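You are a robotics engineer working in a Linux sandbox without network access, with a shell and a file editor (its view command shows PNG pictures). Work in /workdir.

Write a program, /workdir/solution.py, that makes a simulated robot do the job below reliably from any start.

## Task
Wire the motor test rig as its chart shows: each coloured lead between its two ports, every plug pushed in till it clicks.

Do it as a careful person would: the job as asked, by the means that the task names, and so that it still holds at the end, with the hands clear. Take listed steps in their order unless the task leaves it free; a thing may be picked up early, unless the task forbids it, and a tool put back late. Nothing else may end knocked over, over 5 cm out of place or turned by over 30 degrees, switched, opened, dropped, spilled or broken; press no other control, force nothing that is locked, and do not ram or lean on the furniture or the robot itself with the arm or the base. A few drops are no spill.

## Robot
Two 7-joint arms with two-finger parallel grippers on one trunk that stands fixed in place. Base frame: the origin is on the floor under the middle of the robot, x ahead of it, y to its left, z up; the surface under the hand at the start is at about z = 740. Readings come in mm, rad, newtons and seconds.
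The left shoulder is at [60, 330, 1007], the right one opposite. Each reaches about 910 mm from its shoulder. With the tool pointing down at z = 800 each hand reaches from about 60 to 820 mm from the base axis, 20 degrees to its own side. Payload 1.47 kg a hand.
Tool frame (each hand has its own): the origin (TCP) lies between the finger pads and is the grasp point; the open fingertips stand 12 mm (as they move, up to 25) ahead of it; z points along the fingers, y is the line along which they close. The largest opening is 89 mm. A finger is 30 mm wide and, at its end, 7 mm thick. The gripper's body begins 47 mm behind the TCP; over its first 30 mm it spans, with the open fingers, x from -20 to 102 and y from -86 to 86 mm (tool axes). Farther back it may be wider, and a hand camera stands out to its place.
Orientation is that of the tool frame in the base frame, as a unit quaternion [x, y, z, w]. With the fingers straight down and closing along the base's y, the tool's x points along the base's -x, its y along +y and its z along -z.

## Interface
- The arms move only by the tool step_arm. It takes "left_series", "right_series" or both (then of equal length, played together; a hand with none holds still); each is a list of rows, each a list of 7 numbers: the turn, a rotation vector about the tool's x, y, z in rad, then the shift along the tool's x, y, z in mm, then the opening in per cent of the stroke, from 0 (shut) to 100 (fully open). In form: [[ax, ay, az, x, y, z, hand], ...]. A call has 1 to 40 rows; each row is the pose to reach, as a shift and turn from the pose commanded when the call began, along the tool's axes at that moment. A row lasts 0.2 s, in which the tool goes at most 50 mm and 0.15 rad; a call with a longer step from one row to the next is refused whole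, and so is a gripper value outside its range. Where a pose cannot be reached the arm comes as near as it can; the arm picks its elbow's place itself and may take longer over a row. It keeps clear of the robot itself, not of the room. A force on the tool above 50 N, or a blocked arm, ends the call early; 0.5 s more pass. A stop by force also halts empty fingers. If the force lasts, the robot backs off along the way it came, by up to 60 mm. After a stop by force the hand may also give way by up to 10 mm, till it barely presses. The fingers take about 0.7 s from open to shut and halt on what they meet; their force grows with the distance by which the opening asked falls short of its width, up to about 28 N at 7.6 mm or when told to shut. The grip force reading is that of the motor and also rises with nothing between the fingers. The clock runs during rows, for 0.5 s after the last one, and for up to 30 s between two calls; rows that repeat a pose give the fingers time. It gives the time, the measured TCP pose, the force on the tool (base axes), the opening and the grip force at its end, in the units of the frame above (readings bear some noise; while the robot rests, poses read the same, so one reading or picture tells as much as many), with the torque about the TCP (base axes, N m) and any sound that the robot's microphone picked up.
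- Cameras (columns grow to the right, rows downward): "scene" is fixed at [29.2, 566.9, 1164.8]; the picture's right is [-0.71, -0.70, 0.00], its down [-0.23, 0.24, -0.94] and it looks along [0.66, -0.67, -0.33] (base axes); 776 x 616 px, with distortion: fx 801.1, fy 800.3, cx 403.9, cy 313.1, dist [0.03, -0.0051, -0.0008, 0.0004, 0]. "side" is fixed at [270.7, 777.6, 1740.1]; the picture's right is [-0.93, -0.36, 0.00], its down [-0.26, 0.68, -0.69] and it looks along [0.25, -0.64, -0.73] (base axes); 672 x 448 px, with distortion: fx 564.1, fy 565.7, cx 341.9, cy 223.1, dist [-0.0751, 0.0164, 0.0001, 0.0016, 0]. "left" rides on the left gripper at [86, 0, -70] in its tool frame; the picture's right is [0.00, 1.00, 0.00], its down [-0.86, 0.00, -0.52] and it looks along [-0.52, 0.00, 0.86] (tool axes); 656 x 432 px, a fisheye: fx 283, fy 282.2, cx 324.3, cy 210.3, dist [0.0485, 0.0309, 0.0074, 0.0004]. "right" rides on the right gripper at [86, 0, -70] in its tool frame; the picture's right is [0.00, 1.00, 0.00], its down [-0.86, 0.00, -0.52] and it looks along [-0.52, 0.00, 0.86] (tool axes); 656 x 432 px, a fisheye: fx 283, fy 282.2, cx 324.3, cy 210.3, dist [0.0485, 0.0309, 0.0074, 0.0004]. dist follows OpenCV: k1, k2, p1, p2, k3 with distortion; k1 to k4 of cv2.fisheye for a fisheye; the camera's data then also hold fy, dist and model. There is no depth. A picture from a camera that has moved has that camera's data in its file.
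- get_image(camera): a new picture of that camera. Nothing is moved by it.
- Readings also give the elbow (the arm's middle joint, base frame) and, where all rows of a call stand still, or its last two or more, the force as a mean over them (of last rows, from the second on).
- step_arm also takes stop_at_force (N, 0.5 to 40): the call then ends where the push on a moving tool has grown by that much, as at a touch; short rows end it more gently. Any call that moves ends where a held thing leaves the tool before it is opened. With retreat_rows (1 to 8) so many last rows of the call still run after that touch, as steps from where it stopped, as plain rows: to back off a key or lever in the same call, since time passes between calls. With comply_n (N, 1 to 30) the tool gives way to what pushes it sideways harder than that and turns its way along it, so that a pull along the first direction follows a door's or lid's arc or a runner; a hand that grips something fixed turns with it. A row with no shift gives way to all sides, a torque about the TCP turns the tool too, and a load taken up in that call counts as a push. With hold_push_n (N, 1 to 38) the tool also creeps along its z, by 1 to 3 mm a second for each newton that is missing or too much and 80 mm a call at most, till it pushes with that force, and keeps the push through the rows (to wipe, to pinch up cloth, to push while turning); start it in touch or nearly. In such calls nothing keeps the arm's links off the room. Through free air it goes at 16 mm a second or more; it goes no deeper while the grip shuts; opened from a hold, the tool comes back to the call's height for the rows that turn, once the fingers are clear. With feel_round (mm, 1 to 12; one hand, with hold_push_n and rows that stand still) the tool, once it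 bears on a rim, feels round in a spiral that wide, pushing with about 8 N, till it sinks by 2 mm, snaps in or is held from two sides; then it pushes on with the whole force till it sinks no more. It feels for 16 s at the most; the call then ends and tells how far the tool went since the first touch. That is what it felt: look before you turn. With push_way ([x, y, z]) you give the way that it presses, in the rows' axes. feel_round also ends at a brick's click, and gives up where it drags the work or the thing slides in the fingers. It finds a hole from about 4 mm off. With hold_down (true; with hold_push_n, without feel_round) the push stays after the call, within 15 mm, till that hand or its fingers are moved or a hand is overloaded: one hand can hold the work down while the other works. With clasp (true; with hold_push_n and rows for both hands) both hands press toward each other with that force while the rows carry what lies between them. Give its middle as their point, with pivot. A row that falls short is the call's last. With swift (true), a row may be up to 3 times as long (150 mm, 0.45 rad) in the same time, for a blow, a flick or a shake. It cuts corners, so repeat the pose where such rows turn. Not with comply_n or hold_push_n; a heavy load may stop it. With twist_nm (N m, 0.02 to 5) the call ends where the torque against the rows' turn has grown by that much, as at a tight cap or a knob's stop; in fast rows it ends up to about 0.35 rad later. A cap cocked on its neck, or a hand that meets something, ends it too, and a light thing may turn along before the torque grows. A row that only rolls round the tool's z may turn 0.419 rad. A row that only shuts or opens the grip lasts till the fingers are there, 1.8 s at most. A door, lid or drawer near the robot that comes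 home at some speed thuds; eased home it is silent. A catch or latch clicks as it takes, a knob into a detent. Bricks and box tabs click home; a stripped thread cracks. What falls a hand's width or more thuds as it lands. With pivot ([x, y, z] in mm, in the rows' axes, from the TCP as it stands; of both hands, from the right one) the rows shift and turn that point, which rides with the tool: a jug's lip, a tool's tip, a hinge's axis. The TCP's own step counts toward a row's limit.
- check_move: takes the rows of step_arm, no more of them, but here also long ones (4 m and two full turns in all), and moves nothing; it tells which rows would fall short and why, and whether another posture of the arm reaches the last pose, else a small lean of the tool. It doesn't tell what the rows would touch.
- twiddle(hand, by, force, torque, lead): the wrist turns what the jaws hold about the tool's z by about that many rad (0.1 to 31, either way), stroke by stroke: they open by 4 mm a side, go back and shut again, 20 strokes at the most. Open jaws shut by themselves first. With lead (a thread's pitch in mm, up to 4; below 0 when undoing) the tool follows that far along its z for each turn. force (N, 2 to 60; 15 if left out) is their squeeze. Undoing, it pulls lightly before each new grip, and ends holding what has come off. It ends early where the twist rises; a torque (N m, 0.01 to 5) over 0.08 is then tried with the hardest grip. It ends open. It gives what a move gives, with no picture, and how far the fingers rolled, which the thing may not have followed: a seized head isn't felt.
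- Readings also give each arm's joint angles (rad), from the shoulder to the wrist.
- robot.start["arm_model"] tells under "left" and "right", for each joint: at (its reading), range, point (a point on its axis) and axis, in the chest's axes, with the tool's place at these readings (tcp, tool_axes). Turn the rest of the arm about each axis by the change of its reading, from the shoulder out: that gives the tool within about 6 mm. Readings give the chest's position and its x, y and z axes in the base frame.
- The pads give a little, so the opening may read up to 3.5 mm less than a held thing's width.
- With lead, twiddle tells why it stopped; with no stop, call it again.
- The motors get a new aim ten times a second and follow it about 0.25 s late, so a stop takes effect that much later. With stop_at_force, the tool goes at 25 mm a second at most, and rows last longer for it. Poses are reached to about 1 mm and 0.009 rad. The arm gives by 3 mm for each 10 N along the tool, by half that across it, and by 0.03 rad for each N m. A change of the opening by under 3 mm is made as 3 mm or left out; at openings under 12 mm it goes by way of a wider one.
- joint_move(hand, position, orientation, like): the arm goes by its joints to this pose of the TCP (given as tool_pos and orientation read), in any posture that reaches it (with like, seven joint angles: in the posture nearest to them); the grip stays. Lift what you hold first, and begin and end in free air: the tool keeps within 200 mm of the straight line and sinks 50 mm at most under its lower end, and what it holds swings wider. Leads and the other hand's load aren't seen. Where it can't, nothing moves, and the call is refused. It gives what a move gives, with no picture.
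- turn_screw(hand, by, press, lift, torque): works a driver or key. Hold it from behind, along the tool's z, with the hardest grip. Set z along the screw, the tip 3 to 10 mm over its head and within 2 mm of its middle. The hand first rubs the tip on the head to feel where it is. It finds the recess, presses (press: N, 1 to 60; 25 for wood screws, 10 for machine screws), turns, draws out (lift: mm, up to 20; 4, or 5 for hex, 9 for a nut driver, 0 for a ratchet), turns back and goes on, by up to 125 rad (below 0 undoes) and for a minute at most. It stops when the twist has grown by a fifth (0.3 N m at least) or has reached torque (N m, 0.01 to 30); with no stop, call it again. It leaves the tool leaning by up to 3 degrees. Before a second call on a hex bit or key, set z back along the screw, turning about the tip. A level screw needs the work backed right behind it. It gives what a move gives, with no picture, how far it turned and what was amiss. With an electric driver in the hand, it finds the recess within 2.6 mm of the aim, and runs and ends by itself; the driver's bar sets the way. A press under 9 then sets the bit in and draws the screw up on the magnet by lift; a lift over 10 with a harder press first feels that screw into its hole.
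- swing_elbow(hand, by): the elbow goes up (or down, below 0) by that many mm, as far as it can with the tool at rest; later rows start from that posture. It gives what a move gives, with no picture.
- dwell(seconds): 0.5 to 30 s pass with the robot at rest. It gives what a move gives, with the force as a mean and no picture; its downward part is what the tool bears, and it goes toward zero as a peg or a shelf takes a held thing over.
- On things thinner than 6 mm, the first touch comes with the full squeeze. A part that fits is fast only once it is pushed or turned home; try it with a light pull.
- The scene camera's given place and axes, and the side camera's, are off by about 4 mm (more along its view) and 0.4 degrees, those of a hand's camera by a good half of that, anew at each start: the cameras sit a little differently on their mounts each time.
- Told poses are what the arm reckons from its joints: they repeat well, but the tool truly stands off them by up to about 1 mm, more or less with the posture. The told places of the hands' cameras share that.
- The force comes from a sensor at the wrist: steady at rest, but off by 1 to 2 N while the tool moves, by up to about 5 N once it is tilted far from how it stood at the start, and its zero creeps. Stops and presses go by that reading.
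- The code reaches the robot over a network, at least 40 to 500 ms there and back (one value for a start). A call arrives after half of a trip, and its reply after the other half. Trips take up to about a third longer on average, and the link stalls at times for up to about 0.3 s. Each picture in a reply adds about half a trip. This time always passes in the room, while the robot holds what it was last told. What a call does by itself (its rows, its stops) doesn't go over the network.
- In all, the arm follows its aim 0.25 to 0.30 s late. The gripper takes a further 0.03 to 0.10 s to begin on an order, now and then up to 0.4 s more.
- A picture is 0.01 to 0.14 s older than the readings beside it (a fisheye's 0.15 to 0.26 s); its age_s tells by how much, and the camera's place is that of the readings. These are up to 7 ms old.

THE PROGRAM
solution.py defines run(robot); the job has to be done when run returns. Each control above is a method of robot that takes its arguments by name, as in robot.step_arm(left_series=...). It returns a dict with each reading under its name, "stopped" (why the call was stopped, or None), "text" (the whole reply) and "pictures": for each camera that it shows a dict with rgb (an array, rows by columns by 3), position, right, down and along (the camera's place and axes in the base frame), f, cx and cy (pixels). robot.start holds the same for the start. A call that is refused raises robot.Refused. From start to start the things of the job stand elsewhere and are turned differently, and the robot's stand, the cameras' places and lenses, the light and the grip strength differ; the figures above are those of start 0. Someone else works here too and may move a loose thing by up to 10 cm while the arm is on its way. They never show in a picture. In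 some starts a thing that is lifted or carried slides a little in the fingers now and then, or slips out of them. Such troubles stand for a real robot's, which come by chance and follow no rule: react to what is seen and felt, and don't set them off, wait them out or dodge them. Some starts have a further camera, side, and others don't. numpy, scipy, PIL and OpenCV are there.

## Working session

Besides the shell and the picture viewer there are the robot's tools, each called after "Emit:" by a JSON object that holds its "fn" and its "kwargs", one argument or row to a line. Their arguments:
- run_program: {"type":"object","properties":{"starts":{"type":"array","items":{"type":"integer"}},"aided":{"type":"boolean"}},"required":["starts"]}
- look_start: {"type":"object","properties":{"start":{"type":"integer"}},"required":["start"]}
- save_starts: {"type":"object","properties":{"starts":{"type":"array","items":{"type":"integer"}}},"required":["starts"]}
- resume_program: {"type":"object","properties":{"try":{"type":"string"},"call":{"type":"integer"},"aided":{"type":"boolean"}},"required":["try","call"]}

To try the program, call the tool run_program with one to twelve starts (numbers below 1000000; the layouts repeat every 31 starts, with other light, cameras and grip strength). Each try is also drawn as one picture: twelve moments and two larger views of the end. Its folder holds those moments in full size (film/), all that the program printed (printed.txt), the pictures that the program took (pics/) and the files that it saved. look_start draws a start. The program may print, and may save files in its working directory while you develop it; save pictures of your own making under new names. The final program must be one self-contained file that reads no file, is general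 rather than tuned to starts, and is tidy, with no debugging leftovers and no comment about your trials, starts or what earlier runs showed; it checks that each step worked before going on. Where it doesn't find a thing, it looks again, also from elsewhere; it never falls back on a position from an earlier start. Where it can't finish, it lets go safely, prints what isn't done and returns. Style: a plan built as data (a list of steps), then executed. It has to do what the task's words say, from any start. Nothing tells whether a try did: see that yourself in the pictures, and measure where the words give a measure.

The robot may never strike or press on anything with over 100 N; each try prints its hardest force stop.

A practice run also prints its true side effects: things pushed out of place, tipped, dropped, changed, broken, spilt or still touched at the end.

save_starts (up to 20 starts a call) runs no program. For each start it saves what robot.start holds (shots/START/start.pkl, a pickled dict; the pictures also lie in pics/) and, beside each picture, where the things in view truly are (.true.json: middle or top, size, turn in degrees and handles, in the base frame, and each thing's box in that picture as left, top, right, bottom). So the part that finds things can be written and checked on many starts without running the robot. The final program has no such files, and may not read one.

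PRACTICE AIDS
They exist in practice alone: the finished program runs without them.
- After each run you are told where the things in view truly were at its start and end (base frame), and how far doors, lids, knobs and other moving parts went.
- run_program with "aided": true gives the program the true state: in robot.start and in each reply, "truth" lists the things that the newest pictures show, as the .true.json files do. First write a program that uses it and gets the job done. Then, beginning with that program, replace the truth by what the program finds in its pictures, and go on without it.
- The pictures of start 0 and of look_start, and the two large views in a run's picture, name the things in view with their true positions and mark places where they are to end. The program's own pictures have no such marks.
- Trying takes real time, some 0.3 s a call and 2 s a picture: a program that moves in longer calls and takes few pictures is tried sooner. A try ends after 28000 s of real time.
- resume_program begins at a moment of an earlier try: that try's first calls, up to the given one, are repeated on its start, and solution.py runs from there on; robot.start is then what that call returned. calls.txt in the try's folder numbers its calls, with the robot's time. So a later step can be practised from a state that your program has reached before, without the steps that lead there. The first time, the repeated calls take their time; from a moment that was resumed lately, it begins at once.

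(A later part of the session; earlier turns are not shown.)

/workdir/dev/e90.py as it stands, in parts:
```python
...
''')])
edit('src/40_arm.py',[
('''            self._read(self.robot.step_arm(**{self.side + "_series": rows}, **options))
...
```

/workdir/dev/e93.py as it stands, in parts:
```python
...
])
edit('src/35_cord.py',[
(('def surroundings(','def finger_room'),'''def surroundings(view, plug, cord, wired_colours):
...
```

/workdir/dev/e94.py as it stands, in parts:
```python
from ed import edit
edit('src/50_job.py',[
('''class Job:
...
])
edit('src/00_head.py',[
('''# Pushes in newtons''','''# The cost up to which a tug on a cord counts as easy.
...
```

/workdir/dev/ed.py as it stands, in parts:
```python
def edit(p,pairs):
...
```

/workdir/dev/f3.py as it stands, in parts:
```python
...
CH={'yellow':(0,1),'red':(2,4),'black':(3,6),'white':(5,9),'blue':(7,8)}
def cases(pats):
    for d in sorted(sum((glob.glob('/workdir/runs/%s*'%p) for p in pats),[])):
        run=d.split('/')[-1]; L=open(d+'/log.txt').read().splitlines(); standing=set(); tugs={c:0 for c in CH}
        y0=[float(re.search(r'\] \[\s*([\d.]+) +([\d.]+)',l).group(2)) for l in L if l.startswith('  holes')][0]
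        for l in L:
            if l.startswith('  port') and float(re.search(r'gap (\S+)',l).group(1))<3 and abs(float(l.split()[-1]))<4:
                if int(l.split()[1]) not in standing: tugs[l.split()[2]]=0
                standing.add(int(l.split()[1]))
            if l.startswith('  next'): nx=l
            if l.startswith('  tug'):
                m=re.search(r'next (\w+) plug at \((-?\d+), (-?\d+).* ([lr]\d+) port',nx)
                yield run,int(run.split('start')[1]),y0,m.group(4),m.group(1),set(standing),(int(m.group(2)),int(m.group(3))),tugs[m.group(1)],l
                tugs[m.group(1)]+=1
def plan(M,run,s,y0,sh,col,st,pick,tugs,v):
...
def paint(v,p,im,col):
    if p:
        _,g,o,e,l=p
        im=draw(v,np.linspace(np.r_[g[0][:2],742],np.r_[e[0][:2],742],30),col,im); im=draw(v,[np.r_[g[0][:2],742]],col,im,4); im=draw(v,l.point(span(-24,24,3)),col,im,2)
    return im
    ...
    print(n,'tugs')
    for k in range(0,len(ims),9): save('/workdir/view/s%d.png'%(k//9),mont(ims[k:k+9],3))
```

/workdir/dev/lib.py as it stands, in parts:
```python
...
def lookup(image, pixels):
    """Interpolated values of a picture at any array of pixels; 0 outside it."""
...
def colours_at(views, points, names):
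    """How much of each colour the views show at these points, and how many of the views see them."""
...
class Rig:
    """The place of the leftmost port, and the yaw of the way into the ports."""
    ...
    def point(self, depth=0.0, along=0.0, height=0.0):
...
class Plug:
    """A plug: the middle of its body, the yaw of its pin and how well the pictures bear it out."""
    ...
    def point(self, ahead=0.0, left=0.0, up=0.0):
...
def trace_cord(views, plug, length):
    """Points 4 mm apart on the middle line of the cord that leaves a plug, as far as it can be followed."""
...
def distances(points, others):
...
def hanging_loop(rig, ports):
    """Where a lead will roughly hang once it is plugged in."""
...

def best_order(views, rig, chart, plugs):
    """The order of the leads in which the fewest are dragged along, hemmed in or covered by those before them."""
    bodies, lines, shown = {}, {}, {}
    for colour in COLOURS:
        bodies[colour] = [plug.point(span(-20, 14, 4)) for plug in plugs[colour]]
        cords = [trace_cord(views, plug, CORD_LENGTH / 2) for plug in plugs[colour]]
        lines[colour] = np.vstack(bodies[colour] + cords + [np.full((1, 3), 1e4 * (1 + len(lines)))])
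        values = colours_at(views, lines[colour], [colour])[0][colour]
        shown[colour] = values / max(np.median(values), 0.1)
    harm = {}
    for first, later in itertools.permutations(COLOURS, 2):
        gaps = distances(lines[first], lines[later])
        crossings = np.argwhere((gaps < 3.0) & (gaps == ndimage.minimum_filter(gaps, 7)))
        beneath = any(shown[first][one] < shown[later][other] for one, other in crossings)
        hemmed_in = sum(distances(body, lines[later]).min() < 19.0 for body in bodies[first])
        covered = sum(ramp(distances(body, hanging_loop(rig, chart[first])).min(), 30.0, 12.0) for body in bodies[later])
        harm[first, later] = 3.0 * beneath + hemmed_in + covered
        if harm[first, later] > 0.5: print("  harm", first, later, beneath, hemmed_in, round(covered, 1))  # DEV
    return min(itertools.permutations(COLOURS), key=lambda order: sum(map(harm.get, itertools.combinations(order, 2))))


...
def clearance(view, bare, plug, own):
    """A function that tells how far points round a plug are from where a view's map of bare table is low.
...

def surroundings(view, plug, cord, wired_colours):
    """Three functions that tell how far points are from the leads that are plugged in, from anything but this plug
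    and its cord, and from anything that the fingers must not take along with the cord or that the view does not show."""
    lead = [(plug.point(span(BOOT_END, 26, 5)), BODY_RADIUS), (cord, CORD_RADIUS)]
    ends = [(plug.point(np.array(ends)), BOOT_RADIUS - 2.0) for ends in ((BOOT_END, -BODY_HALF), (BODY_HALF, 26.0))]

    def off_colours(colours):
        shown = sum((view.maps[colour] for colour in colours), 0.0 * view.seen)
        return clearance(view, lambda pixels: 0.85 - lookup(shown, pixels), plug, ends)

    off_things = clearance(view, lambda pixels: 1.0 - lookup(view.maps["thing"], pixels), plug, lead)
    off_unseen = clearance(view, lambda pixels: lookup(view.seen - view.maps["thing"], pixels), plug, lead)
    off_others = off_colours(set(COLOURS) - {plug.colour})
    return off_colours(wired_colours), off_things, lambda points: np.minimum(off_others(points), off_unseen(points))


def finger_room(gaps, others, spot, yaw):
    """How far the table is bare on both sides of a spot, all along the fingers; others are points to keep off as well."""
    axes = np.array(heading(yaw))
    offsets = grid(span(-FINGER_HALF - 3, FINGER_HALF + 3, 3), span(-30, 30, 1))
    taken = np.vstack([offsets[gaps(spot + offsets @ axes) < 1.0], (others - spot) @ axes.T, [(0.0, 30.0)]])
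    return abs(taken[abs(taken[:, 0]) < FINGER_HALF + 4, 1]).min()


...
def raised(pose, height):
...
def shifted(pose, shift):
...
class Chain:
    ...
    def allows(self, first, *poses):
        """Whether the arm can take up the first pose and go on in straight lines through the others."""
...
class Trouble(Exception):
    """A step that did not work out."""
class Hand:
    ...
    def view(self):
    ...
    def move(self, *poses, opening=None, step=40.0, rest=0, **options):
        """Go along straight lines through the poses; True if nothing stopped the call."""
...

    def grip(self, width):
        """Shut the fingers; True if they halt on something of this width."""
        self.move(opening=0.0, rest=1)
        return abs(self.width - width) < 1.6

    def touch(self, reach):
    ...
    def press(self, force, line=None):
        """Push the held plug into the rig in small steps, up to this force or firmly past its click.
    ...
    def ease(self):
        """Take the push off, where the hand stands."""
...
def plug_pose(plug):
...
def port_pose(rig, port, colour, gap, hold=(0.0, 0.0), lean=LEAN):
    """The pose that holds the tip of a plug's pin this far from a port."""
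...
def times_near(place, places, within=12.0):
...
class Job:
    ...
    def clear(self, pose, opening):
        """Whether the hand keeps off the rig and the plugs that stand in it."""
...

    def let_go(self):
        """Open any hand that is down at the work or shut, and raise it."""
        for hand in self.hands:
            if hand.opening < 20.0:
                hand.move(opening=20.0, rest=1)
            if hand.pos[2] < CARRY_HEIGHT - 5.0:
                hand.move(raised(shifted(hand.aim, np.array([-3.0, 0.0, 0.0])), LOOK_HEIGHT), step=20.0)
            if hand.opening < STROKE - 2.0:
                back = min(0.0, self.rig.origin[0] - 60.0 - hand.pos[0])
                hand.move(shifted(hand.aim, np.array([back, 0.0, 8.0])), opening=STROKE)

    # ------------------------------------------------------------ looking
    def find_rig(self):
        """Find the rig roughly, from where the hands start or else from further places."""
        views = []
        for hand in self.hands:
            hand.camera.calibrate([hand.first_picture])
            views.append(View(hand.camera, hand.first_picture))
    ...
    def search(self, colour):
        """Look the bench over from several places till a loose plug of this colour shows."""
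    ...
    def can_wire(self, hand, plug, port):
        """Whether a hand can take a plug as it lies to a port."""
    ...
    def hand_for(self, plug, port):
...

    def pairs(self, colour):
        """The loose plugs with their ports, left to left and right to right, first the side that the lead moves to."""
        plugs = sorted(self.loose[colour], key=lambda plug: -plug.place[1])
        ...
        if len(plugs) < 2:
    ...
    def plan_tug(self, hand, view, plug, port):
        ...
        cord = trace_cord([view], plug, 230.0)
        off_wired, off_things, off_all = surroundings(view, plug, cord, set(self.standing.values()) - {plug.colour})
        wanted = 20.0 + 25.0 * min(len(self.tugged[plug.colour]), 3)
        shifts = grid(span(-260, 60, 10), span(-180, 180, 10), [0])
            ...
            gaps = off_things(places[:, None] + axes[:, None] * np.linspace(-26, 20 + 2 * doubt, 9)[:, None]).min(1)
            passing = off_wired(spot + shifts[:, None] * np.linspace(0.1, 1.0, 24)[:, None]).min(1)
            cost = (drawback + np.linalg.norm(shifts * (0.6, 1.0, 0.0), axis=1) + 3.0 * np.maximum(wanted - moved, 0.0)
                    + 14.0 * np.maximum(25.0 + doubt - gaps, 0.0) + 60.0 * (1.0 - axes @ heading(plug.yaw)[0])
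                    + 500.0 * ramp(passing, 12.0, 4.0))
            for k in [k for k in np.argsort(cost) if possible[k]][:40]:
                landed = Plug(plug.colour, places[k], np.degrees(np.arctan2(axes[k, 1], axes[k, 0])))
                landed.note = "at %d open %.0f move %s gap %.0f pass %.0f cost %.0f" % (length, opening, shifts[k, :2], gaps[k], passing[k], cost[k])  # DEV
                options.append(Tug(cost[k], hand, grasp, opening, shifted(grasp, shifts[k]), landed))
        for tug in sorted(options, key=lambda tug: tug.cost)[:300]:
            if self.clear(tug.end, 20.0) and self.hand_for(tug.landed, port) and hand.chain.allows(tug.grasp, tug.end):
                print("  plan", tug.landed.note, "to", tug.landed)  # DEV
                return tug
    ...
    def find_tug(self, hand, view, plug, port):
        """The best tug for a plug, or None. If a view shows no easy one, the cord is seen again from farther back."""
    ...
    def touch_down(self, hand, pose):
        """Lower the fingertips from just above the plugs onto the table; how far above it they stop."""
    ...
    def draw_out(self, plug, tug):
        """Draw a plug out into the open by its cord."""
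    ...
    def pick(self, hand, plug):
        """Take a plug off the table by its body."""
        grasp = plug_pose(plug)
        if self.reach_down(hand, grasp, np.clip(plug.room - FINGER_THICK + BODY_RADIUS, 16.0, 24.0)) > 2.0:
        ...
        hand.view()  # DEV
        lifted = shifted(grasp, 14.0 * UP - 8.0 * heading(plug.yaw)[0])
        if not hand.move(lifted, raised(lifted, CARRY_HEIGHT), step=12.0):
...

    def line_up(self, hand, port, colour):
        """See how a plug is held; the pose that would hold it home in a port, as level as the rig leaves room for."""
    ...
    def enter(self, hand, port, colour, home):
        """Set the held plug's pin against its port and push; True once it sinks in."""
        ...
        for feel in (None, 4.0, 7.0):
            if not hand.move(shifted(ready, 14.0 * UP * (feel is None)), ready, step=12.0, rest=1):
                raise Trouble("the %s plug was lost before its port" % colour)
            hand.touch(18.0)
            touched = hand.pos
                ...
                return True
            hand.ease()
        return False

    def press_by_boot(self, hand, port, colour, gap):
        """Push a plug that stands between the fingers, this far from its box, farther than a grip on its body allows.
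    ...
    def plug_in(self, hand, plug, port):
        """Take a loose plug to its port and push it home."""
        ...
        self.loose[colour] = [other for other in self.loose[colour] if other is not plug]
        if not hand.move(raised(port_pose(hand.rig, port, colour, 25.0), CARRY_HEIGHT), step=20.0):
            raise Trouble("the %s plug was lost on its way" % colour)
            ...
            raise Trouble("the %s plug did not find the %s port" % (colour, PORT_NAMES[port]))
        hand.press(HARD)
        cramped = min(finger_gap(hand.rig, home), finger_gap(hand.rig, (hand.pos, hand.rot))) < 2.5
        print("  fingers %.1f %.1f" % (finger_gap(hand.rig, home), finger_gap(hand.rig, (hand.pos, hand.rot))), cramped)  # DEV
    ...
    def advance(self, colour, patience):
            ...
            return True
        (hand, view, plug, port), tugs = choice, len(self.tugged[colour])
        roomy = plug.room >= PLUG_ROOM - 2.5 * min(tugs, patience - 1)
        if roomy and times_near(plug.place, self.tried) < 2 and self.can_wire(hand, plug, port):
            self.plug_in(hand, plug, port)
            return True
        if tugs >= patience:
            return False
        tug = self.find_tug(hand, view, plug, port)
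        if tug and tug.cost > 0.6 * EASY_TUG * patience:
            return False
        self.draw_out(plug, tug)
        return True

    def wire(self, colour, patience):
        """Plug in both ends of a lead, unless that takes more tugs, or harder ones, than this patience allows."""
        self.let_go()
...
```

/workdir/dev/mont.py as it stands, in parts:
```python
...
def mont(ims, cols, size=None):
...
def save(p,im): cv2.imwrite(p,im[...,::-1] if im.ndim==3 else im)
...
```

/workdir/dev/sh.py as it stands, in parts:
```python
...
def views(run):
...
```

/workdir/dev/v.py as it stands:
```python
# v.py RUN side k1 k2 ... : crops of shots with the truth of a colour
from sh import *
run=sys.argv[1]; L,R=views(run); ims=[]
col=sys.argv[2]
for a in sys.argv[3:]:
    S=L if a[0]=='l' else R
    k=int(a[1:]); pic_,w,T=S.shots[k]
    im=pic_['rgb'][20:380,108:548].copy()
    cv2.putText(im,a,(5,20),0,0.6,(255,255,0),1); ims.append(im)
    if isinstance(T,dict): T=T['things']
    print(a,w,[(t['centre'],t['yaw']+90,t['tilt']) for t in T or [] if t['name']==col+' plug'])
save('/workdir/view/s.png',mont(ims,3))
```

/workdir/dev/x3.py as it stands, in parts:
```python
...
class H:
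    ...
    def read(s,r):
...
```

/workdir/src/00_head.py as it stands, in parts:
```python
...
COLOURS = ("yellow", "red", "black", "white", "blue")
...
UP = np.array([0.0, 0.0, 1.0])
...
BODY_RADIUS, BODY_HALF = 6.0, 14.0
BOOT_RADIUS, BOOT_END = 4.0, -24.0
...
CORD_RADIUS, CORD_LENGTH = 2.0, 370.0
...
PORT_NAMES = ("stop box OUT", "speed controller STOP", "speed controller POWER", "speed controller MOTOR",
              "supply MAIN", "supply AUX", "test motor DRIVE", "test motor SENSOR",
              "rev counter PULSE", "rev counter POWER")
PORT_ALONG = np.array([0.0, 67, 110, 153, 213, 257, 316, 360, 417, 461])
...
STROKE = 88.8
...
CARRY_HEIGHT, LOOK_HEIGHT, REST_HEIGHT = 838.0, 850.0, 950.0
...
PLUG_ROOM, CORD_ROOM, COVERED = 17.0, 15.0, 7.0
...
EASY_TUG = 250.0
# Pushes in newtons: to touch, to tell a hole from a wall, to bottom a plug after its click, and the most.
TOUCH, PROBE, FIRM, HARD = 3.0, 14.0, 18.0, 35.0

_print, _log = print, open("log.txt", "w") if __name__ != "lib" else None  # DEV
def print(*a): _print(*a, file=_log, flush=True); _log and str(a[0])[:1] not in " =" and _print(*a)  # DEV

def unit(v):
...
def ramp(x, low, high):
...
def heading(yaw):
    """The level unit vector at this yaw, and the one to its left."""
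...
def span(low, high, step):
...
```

View /workdir/view/s.png

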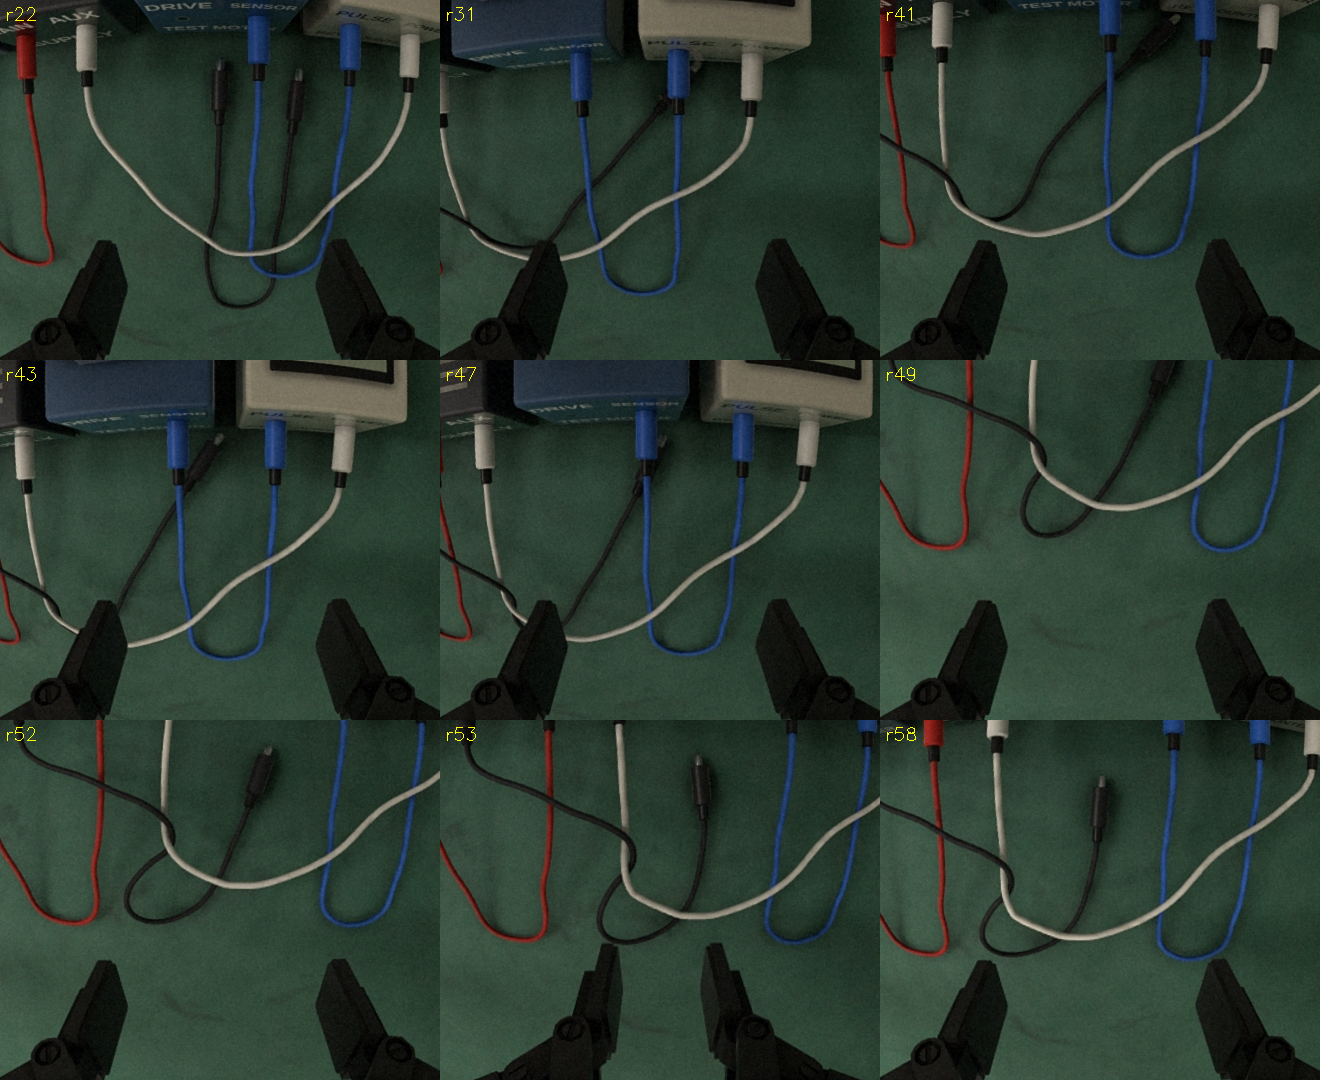

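```bash
cd /workdir/dev; python v.py 031_start46 white r17 r18 r19 r20 r21 r22; grep -nE "^(  enter|  hold|  tug|Trying|== |  next|wire|  \()" ../runs/031_start46/log.txt | cut -c1-150 | sed -n 5,40p; ls ../runs/031_start46 ../runs/031_start46/film; grep -n "" ../runs/031_start46/calls.txt | sed -n 205,222p | cut -c1-200
```

```text
r17 88.8 [([559.0, 15.0, 746.0], 25.0, 90), ([583.0, -36.0, 746.0], 25.0, 90)]
r18 12.4 [([559.0, 15.0, 746.0], 25.0, 90), ([582.0, -34.0, 746.0], 26.0, 90)]
r19 88.8 [([563.0, 13.0, 746.0], 62.0, 90), ([658.0, -171.0, 750.0], -13.0, 72)]
r20 12.4 [([564.0, 12.0, 746.0], 62.0, 90), ([658.0, -171.0, 750.0], -13.0, 72)]
r21 12.4 [([655.0, -51.0, 817.0], 0.0, 90), ([657.0, -174.0, 750.0], -18.0, 74)]
r22 88.8 [([691.0, -52.0, 778.0], 0.0, 90), ([657.0, -174.0, 750.0], -15.0, 73)]
45:  ('yellow', 'black', 'blue', 'white', 'red')
46:== wire ['yellow', 3]
50:  next yellow plug at (596, 131) y-4 m0.70 r30 l5 port 0 
60:  hold 0.5 0.0
69:  enter None touch 4.2 sank 5.9 off [ 0.4 -0.2]
83:  next yellow plug at (595, 75) y-41 m0.69 r30 l9 port 1 
93:  hold 0.0 0.0
104:  enter None touch 6.2 sank 8.7 off [ 0.3 -0.3]
113:== wire ['black', 3]
116:  next black plug at (534, -92) y10 m0.47 r20 l13 port 3 
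126:  hold 0.0 0.0
138:  enter None touch 1.2 sank 10.0 off [ 0.5 -0.2]
150:  next black plug at (556, -138) y-68 m0.81 r30 r5 port 6 
160:  hold 0.0 0.0
168:  enter None touch 1.6 sank 3.3 off [-0.4 -0.1]
180:== wire ['blue', 3]
183:  next blue plug at (597, -217) y18 m0.72 r30 r9 port 7 
193:  hold -0.5 0.0
202:  enter None touch 3.3 sank 6.5 off [ 0.  -0.4]
216:  next blue plug at (617, -270) y-24 m0.69 r30 r13 port 8 
226:  hold 0.0 0.0
237:  enter None touch 4.5 sank 9.5 off [-0.1 -0.5]
246:== wire ['white', 3]
249:  next white plug at (584, -34) y26 m0.70 r30 r17 port 9 
258:Trying again: the white plug was lost on its way
263:  next white plug at (564, 14) y63 m0.73 r30 r19 port 5 
273:  hold -1.0 0.0
281:  enter None touch 1.1 sank 3.8 off [-0.1 -0.3]
295:  next white plug at (654, -168) y-20 m0.42 r7 r23 port 9 unable
298:  next white plug at (659, -173) y-7 m0.75 r16 r24 port 9 unable
300:  tug at 8 open 14 move [-20. -20.] gap 20 pass 19 cost 71 to white plug at (639, -193) y-7 m0.00
314:  next white plug at (623, -199) y-48 m0.79 r10 r25 port 9 
318:  tug at 96 open 15 move [-80. 170.] gap 33 pass 31 cost 195 to white plug at (525, -42) y-62 m0.00
333:  next white plug at (587, -61) y-16 m0.49 r10 r27 port 9 
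336:  next white plug at (588, -61) y-17 m0.47 r10 r28 port 9 
338:  tug at 8 open 20 move [-70.   0.] gap 40 pass 37 cost -53 to white plug at (518, -61) y-17 m0.00
../runs/031_start46:
calls.txt
film
film.png
log.txt
pics
printed.txt
shots.pkl
solution.py

../runs/031_start46/film:
00_0s.png
01_23s.png
02_66s.png
03_90s.png
04_115s.png
05_164s.png
06_204s.png
07_286s.png
08_356s.png
09_440s.png
10_607s.png
11_671s.png
205:205 356.3 s step_arm
206:206 360.8 s step_arm
207:207 363.1 s step_arm
208:208 364.9 s step_arm
209:209 367.1 s joint_move
210:210 367.8 s get_image
211:211 371.2 s joint_move
212:212 372.9 s step_arm
213:213 374.7 s step_arm
214:214 376.0 s step_arm
215:215 379.1 s step_arm
216:216 380.6 s step_arm
217:217 381.3 s get_image
218:218 383.9 s step_arm
219:219 386.8 s step_arm
220:220 387.5 s get_image
221:221 390.1 s step_arm
222:222 393.0 s step_arm
```

View /workdir/view/s.png

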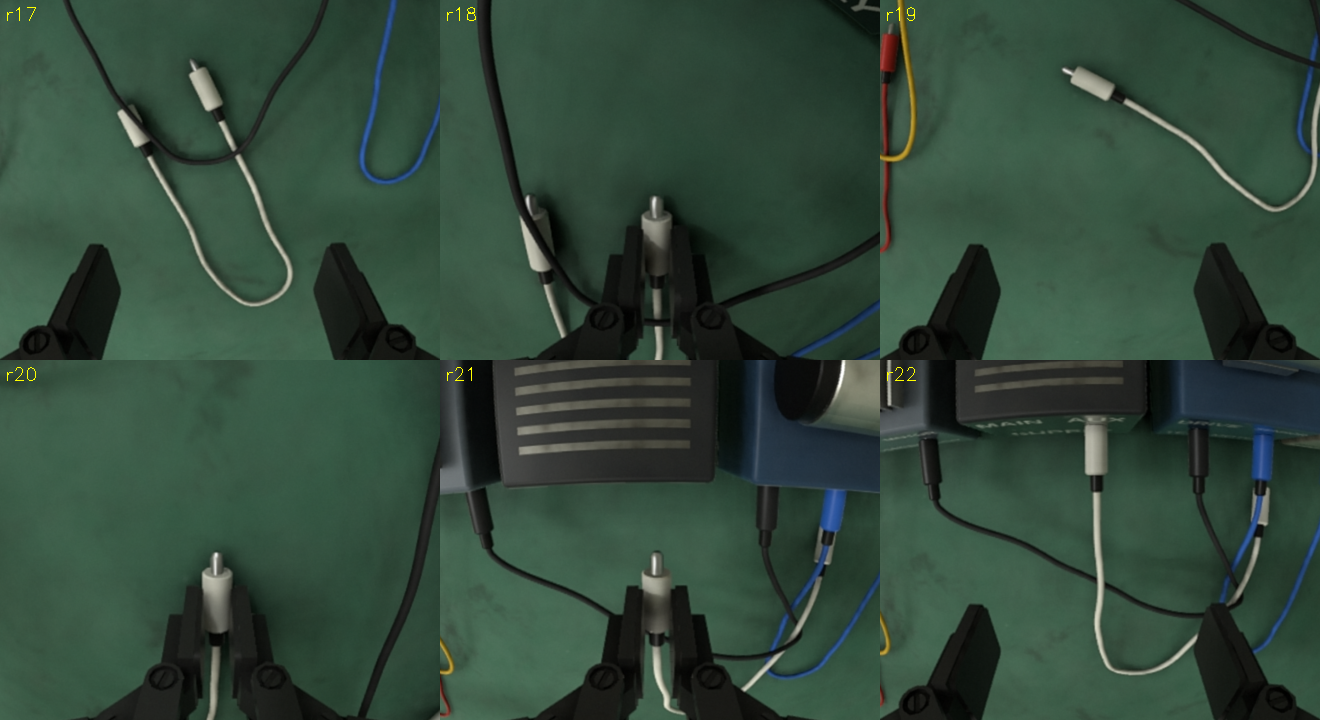

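```bash
cd /workdir/dev; cp ../solution.py keep_031.py; cp lib.py lib_old.py; cat > e95.py <<'EOF'
from ed import edit
edit('src/00_head.py',[
('''# Pushes in newtons: to touch, to tell a hole from a wall, to bottom a plug after its click, and the most.
TOUCH, PROBE, FIRM, HARD = 3.0, 14.0, 18.0, 35.0
''','''# Pushes in newtons: to touch, to tell a hole from a wall, to bottom a plug after its click, and the most.
TOUCH, PROBE, FIRM, HARD = 3.0, 14.0, 18.0, 35.0
# The pull in newtons that tells of a cord that has caught.
SNAG = 5.0
''')])
edit('src/40_arm.py',[
('''    def grip(self, width):
        """Shut the fingers; True if they halt on something of this width."""
        self.move(opening=0.0, rest=1)
        return abs(self.width - width) < 1.6
''','''    def creep(self, *poses, **options):
        """Move slowly where a cord may catch; True if none did and nothing was lost."""
        return self.move(*poses, step=10.0, stop_at_force=SNAG, **options)

    def holds(self, width):
        return abs(self.width - width) < 1.6

    def grip(self, width):
        """Shut the fingers; True if they halt on something of this width."""
        self.move(opening=0.0, rest=1)
        return self.holds(width)
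'''),
])
edit('src/35_cord.py',[
(('def best_order(','    bodies, lines'),'''def too_short(rig, ports, port):
    """Whether a lead between two ports would go taut if a hand took its middle along to a third one."""
    anchors = rig.point(BOOT_END - BODY_HALF, PORT_ALONG[list(ports)])
    return np.linalg.norm(anchors - rig.point(-65.0, PORT_ALONG[port]), axis=1).sum() > CORD_LENGTH - 40.0


def runs_under(view, plug, colours):
    """Whether a cord of one of these colours lies across a plug's own cord, close behind the plug."""
    cord = trace_cord([view], plug, 100.0)[1:]
    shown, _ = colours_at([view], np.vstack([cord, (cord[1:] + cord[:-1]) / 2, plug.place]), colours)
    return any(values[:-1].max(initial=0.0) > 0.45 for values in shown.values())


def best_order(views, rig, chart, plugs):
    """The order of the leads in which the fewest are dragged along, hemmed in or covered by those before them."""
'''),
('''        covered = sum(ramp(distances(body, hanging_loop(rig, chart[first])).min(), 30.0, 12.0) for body in bodies[later])
''','''        loop = hanging_loop(rig, chart[first])[:, :2].astype(np.float32)
        inside = [max(cv2.pointPolygonTest(loop, point[:2], True) for point in body) for body in bodies[later]]
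        covered = sum(ramp(depth, -30.0, -12.0) for depth in inside)
'''),
(('def surroundings(','def finger_room'),'''def off_colours(view, plug, colours):
    """A function that tells how far points round a plug are from the leads of these colours."""
    ends = [(plug.point(np.array(ends)), BOOT_RADIUS - 2.0) for ends in ((BOOT_END, -BODY_HALF), (BODY_HALF, 26.0))]
    shown = sum((view.maps[colour] for colour in colours), 0.0 * view.seen)
    return clearance(view, lambda pixels: 0.85 - lookup(shown, pixels), plug, ends)


def surroundings(view, plug, cord):
    """Two functions that tell how far points are from anything but a plug and its cord.

    The second is the stricter: it counts what the view does not show, and other cords that run close beside this one."""
    lead = [(plug.point(span(BOOT_END, 26, 5)), BODY_RADIUS), (cord, CORD_RADIUS)]
    off_things = clearance(view, lambda pixels: 1.0 - lookup(view.maps["thing"], pixels), plug, lead)
    off_unseen = clearance(view, lambda pixels: lookup(view.seen - view.maps["thing"], pixels), plug, lead)
    off_others = off_colours(view, plug, set(COLOURS) - {plug.colour})
    return off_things, lambda points: np.minimum(off_others(points), off_unseen(points))


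'''),
])
edit('src/50_job.py',[
(('    def let_go(self):','    # ------------------------------------------------------------ looking'),
'''    def rise(self, hand):
        """Raise a hand out of the cords and open it. Where a cord clings to the fingers, give way till it drops off."""
        lowest = min(hand.pos[2] + 5.0, CARRY_HEIGHT)
        for _ in range(6):
            top = raised(shifted(hand.aim, (-3.0, 0.0, 0.0)), max(hand.pos[2], LOOK_HEIGHT))
            away = shifted(top, (min(0.0, self.rig.origin[0] - 60.0 - top[0][0]), 0.0, 8.0))
            if hand.creep(top) and hand.creep(away, opening=STROKE, rest=1) and np.linalg.norm(hand.force) < SNAG:
                return
            print("Clings", hand.force)  # DEV
            way = unit(hand.force * (1.0, 1.0, 0.0) + heading(self.rig.yaw)[0])
            lower = raised(hand.aim, max(hand.pos[2] - 20.0, lowest))
            slack = [shifted(pose, reach * way) for reach in (25.0, 12.0) for pose in (lower, hand.aim)]
            hand.creep(next((pose for pose in slack if self.clear(pose, 16.0)), hand.aim), opening=16.0, rest=2)
        raise Trouble("a cord clings to the %s hand" % hand.side)

    def let_go(self):
        """Open any hand that is down at the work or shut, and raise it."""
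        for hand in self.hands:
            if hand.opening < 20.0:
                hand.move(opening=20.0, rest=1)
            if hand.pos[2] < CARRY_HEIGHT - 5.0 or hand.opening < STROKE - 2.0:
                self.rise(hand)

'''),
('''    def pairs(self, colour):
''','''    def short_leads(self, port):
        """The colours of the leads that are plugged in and could not come along to a port."""
        return [colour for colour, ports in self.chart.items()
                if set(ports) <= set(self.standing) and too_short(self.rig, ports, port)]

    def pairs(self, colour):
'''),
('''        off_wired, off_things, off_all = surroundings(view, plug, cord, set(self.standing.values()) - {plug.colour})
''','''        off_things, off_all = surroundings(view, plug, cord)
        off_wired = off_colours(view, plug, set(self.standing.values()) - {plug.colour})
        off_short = off_colours(view, plug, self.short_leads(port))
'''),
('''            passing = off_wired(spot + shifts[:, None] * np.linspace(0.1, 1.0, 24)[:, None]).min(1)
''','''            trailing = off_short(places[:, None] + axes[:, None] * span(-120, -24, 4)[:, None]).min(1)
            passing = off_wired(spot + shifts[:, None] * np.linspace(0.1, 1.0, 24)[:, None])
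'''),
('''                    + 500.0 * ramp(passing, 12.0, 4.0))
''','''                    + 500.0 * ramp(passing.min(1), 12.0, 4.0) + 200.0 * ramp(passing[:, -1], 32.0, 16.0)
                    + 250.0 * ramp(trailing, 8.0, 3.0))
'''),
('gaps[k], passing[k], cost[k])','gaps[k], passing[k].min(), cost[k])'),
('''            if self.clear(tug.end, 20.0) and self.hand_for(tug.landed, port) and hand.chain.allows(tug.grasp, tug.end):
''','''            short_of_it = Plug(plug.colour, tug.landed.place + (12.0, 0.0, 0.0), tug.landed.yaw)
            if self.clear(tug.end, 20.0) and self.hand_for(short_of_it, port) and hand.chain.allows(tug.grasp, tug.end):
'''),
('''        """Take a plug off the table by its body."""
''','''        """Take hold of a plug on the table by its body."""
'''),
(('''        lifted = shifted(grasp, 14.0 * UP - 8.0''','    def line_up('),'''
    def carry(self, hand, plug, port):
        """Lift the plug that the hand holds and take it before its port; True if it came along freely."""
        lifted = shifted(plug_pose(plug), 14.0 * UP - 8.0 * heading(plug.yaw)[0])
        ready = port_pose(hand.rig, port, plug.colour, 25.0)
        return hand.creep(lifted, raised(lifted, CARRY_HEIGHT), raised(ready, CARRY_HEIGHT))

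    def put_back(self, hand, plug):
        """Lay the held plug down where it was taken from."""
        grasp = plug_pose(plug)
        over = shifted(grasp, 20.0 * UP)
        height = CARRY_HEIGHT if np.linalg.norm((hand.pos - over[0])[:2]) > 20.0 else hand.pos[2]
        if hand.creep(raised(hand.aim, height), raised(over, height), over):
            self.touch_down(hand, shifted(grasp, 2.0 * UP))
            self.loose[plug.colour].append(plug)
        self.let_go()

'''),
('''            if not hand.move(shifted(ready, 14.0 * UP * (feel is None)), ready, step=12.0, rest=1):
                raise Trouble("the %s plug was lost before its port" % colour)
''','''            if not hand.creep(shifted(ready, 14.0 * UP * (feel is None)), ready, rest=1):
                return False
'''),
('''            hand.ease()
        return False
''','''            hand.ease()
        hand.creep(shifted(hand.aim, -20.0 * inward))
        return False
'''),
(('''        if not hand.move(raised(port_pose(hand.rig, port, colour, 25.0), CARRY_HEIGHT)''','''        hand.press(HARD)
        cramped'''),'''        home, hand.clicks = self.line_up(hand, port, colour) if self.carry(hand, plug, port) else None, 0
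        if home is None or not self.enter(hand, port, colour, home):
            if not hand.holds(2 * BODY_RADIUS):
                raise Trouble("the %s plug left the fingers" % colour)
            self.put_back(hand, plug)
            if home is None:
                self.tried.append(plug.place)
                raise Trouble("the %s cord caught on the way" % colour)
            raise Trouble("the %s plug did not find the %s port" % (colour, PORT_NAMES[port]))
'''),
(('''        (hand, view, plug, port), tugs = choice''','    def wire('),'''        (hand, view, plug, port), tugs = choice, len(self.tugged[colour])
        free = (plug.room >= PLUG_ROOM - 2.5 * min(tugs, patience - 1) and times_near(plug.place, self.tried) < 2
                and self.can_wire(hand, plug, port))
        pinned = tugs < 2 and runs_under(view, plug, self.short_leads(port))
        if pinned: print("  pinned", free)  # DEV
        tug = self.find_tug(hand, view, plug, port) if (pinned or not free) and tugs < patience else None
        if free and (tug is None or tug.cost > 1.5 * EASY_TUG):
            self.plug_in(hand, plug, port)
        elif tugs < patience and (tug is None or tug.cost < 0.6 * EASY_TUG * patience):
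            self.draw_out(plug, tug)
        else:
            return False
        return True

'''),
])
EOF
python e95.py; python build.py dev; sed -i 's/^    return p,(notes\[-1\]\[1\] if p else .no plan.),plug/    return p,(notes[-1][1] if p else "no plan"),plug/; s/        _,g,o,e,l=p/        g,e,l=p.grasp,p.end,p.landed/' f3.py
cat > f5.py <<'EOF'
# logged picks: which are pinned, and the tug for them
from f3 import *
ims=[]; n=0
for d in sorted(sum((glob.glob('/workdir/runs/%s*'%p) for p in sys.argv[1:]),[])):
    run=d.split('/')[-1]; L=open(d+'/log.txt').read().splitlines(); standing=set(); V=views(run)
    y0=[float(re.search(r'\] \[\s*([\d.]+) +([\d.]+)',l).group(2)) for l in L if l.startswith('  holes')][0]
    rig=lib.Rig(np.array([705.5,y0,778.]),0.)
    for l in L:
        if l.startswith('  port') and float(re.search(r'gap (\S+)',l).group(1))<3 and abs(float(l.split()[-1]))<4: standing.add(int(l.split()[1]))
        if l.startswith('  next'): nx=l; done=False
        if (l.startswith('  hold') or 'lost on its' in l) and not done:
            done=True; n+=1
            m=re.search(r'next (\w+) plug at \((-?\d+), (-?\d+)\) y(-?\d+).* ([lr]\d+) port (\d)',nx); col,sh,port=m.group(1),m.group(5),int(m.group(6))
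            plug=lib.Plug(col,np.array([int(m.group(2)),int(m.group(3)),746.]),float(m.group(4)))
            short=[c for c in CH if set(CH[c])<=standing and lib.too_short(rig,CH[c],port)]
            v=V[sh[0]=='r'][int(sh[1:])]
            if short and lib.runs_under(v,plug,short):
                b,nb,_=plan(lib,run,int(run.split('start')[1]),y0,sh,col,set(standing),plug.place[:2],0,v)
                print(len(ims),run,sh,col,port,nb)
                im=paint(v,b,v.rgb.astype(np.uint8).copy(),(0,255,255))[20:400,118:538].copy(); im=im
                cv2.putText(im,'%d %s %d'%(len(ims),col,port),(5,20),0,0.6,(255,255,0),1); ims.append(im)
print(n,'picks')
for k in range(0,len(ims),12): save('/workdir/view/s%d.png'%(k//12),mont(ims[k:k+12],4))
EOF
python f5.py 029 031
```

```text
0 029_start107 r22 white 9 at 64 open 21 move [-130.    0.] gap 31 pass 34 cost 6
1 029_start182 l14 red 4 at 128 open 23 move [-200.  -10.] gap 36 pass 30 cost 120
2 029_start304 r18 white 9 at 104 open 19 move [-170.  -40.] gap 38 pass 40 cost 54
3 029_start326 r31 black 3 at 72 open 20 move [-130.   10.] gap 33 pass 40 cost 1
4 029_start383 r21 white 9 at 88 open 21 move [-160.   30.] gap 34 pass 38 cost 49
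5 029_start383 r31 red 4 at 136 open 17 move [-210.  -40.] gap 36 pass 28 cost 194
6 029_start62 r19 white 9 at 104 open 21 move [-170.  -20.] gap 36 pass 40 cost 56
7 029_start62 l19 red 4 at 88 open 21 move [-150.    0.] gap 35 pass 32 cost 33
8 031_start247 r21 white 9 at 64 open 21 move [-130.   40.] gap 34 pass 36 cost 22
9 031_start278 r22 white 9 at 48 open 20 move [-110.   40.] gap 31 pass 31 cost 1
10 031_start35 r23 black 3 at 80 open 21 move [-140.   20.] gap 33 pass 40 cost 34
11 031_start36 r21 white 9 at 112 open 21 move [-180.   20.] gap 36 pass 40 cost 60
12 031_start41 r24 white 9 at 104 open 20 move [-180.    0.] gap 39 pass 40 cost 48
13 031_start44 l14 red 4 at 104 open 20 move [-150.  -40.] gap 36 pass 40 cost 42
14 031_start44 r21 black 3 at 48 open 20 move [-110.    0.] gap 32 pass 36 cost -16
15 031_start44 l22 black 3 at 96 open 20 move [-130.  -20.] gap 36 pass 40 cost 37
16 031_start46 r17 white 9 at 48 open 21 move [-110.  -10.] gap 31 pass 34 cost -6
17 031_start46 l17 red 4 at 88 open 21 move [-160.    0.] gap 37 pass 39 cost 41
18 031_start49 r23 white 9 at 48 open 16 move [-160.   20.] gap 32 pass 0 cost 545
19 031_start51 r21 white 9 at 104 open 21 move [-180.    0.] gap 36 pass 40 cost 52
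244 picks
```

```bash
cd /workdir; ls; wc -l src/*.py solution.py; cat src/00_head.py
```

```text
dev
pics
runs
shots
solution.py
src
start0
view
   107 src/00_head.py
   141 src/10_view.py
   114 src/20_rig.py
   173 src/30_plug.py
   135 src/35_cord.py
   248 src/40_arm.py
   619 src/50_job.py
  1537 solution.py
  3074 total
"""Wire the motor test rig as its chart shows.

Lengths are in mm and angles in degrees unless a name says otherwise; places are in the base frame.
"""
import itertools
import time
from dataclasses import dataclass

import cv2
import numpy as np
from scipy import ndimage, optimize
from scipy.spatial.transform import Rotation

# ---------------------------------------------------------------- what the things look like
COLOURS = ("yellow", "red", "black", "white", "blue")
TABLE = 740.0
UP = np.array([0.0, 0.0, 1.0])

# A plug, along its axis from the middle of its coloured body.
BODY_RADIUS, BODY_HALF = 6.0, 14.0
BOOT_RADIUS, BOOT_END = 4.0, -24.0
PIN_LENGTH = {"yellow": 14.0, "blue": 14.0, "red": 9.5, "black": 9.5, "white": 9.5}
PIN_RADIUS = {"yellow": 1.75, "blue": 1.75, "red": 2.75, "black": 2.75, "white": 2.75}
LYING = TABLE + BODY_RADIUS
CORD_RADIUS, CORD_LENGTH = 2.0, 370.0

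# The rig, from its leftmost port: depth into the boxes, distance to the right, height above the ports.
PORT_NAMES = ("stop box OUT", "speed controller STOP", "speed controller POWER", "speed controller MOTOR",
              "supply MAIN", "supply AUX", "test motor DRIVE", "test motor SENSOR",
              "rev counter PULSE", "rev counter POWER")
PORT_ALONG = np.array([0.0, 67, 110, 153, 213, 257, 316, 360, 417, 461])
PORT_RADIUS = np.array([2.0, 2, 3, 3, 3, 3, 3, 2, 2, 3])
PORT_HEIGHT = 38.0
BOXES = ((-30, 30, "yellow"), (45, 177, None), (191, 279, "black"), (293, 381, "blue"), (395, 483, "white"))
WALL_ALONG = 695.0
# What stands up there, as (front, left end, right end, top): boxes, stop button, knob and fins, motor, chart.
SOLIDS = ((-2, -34, 487, 30), (6, -26, 26, 57), (6, 50, 180, 50), (4, 290, 392, 77), (90, 0, 480, 350))

# The chart: where its lines leave the drawn boxes, how far it leans back, and what its inks take from the paper.
CHART_DEPTH, CHART_HEIGHT, CHART_LEAN = 190.0, 137.0, 28.0
INKS = {"yellow": (0.1, 0.3, 0.95), "red": (0.25, 0.68, 0.68), "blue": (0.8, 0.55, 0.15), "black": (0.58, 0.58, 0.58)}

# The hand, in its tool frame.
STROKE = 88.8
FINGER_HALF, FINGER_THICK = 15.0, 7.0
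FINGER_EDGES = (((15, 45.5, 12.1), (15, 49.5, 12.1), (0, 0, 1)), ((12, 45.0, 12), (-12, 45.0, 12), (0, -1, 0)),
                ((-15, 45.3, 8), (-15, 45.3, -20), (0, -1, 0)), ((15, 53.3, 5), (15, 53.3, -12), (0, 1, 0)))

# How an arm that pushes ahead gives way, for each newton: it sags and swerves (mm) and pitches (rad).
SAG, PITCH = 0.26, 0.0012

# ---------------------------------------------------------------- how the work is done
# The fingers' lean, how far a held body's middle lies ahead of the TCP and below it, and the TCP's heights.
LEAN, GRIP_BACK, GRIP_DROP = 10.0, 12.0, 21.5
CARRY_HEIGHT, LOOK_HEIGHT, REST_HEIGHT = 838.0, 850.0, 950.0
# The bare table that the fingers need on each side of a plug's or a cord's middle, and what a covered plug has.
PLUG_ROOM, CORD_ROOM, COVERED = 17.0, 15.0, 7.0
# The cost up to which a tug on a cord counts as easy.
EASY_TUG = 250.0
# Pushes in newtons: to touch, to tell a hole from a wall, to bottom a plug after its click, and the most.
TOUCH, PROBE, FIRM, HARD = 3.0, 14.0, 18.0, 35.0
# The pull in newtons that tells of a cord that has caught.
SNAG = 5.0

_print, _log = print, open("log.txt", "w") if __name__ != "lib" else None  # DEV
def print(*a): _print(*a, file=_log, flush=True); _log and str(a[0])[:1] not in " =" and _print(*a)  # DEV


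def unit(v):
    return v / np.linalg.norm(v, axis=-1, keepdims=True)


def ramp(x, low, high):
    return np.clip((x - low) / (high - low), 0.0, 1.0)


def wrap(angle):
    return (angle + 180.0) % 360.0 - 180.0


def heading(yaw):
    """The level unit vector at this yaw, and the one to its left."""
    c, s = np.cos(np.radians(yaw)), np.sin(np.radians(yaw))
    return np.array([c, s, 0.0]), np.array([-s, c, 0.0])


def grid(*axes):
    return np.stack(np.meshgrid(*axes, indexing="ij"), -1).reshape(-1, len(axes)).astype(float)


def span(low, high, step):
    return np.arange(low, high + step / 2, step)


def climb(score, start, steps):
    """The nearest maximum of a score."""
    start = np.asarray(start, float)
    simplex = np.vstack([start, start + np.diag(steps)])
    return optimize.minimize(lambda x: -score(x), start, method="Nelder-Mead",
                             options=dict(initial_simplex=simplex, xatol=0.03, fatol=1e-4)).x


def tip_ahead(opening):
    """How far the fingertips stand ahead of the TCP at this opening."""
    return 25.4 - 13.4 * (max(opening - 10.0, 0.0) / (STROKE - 10.0)) ** 2.5
```

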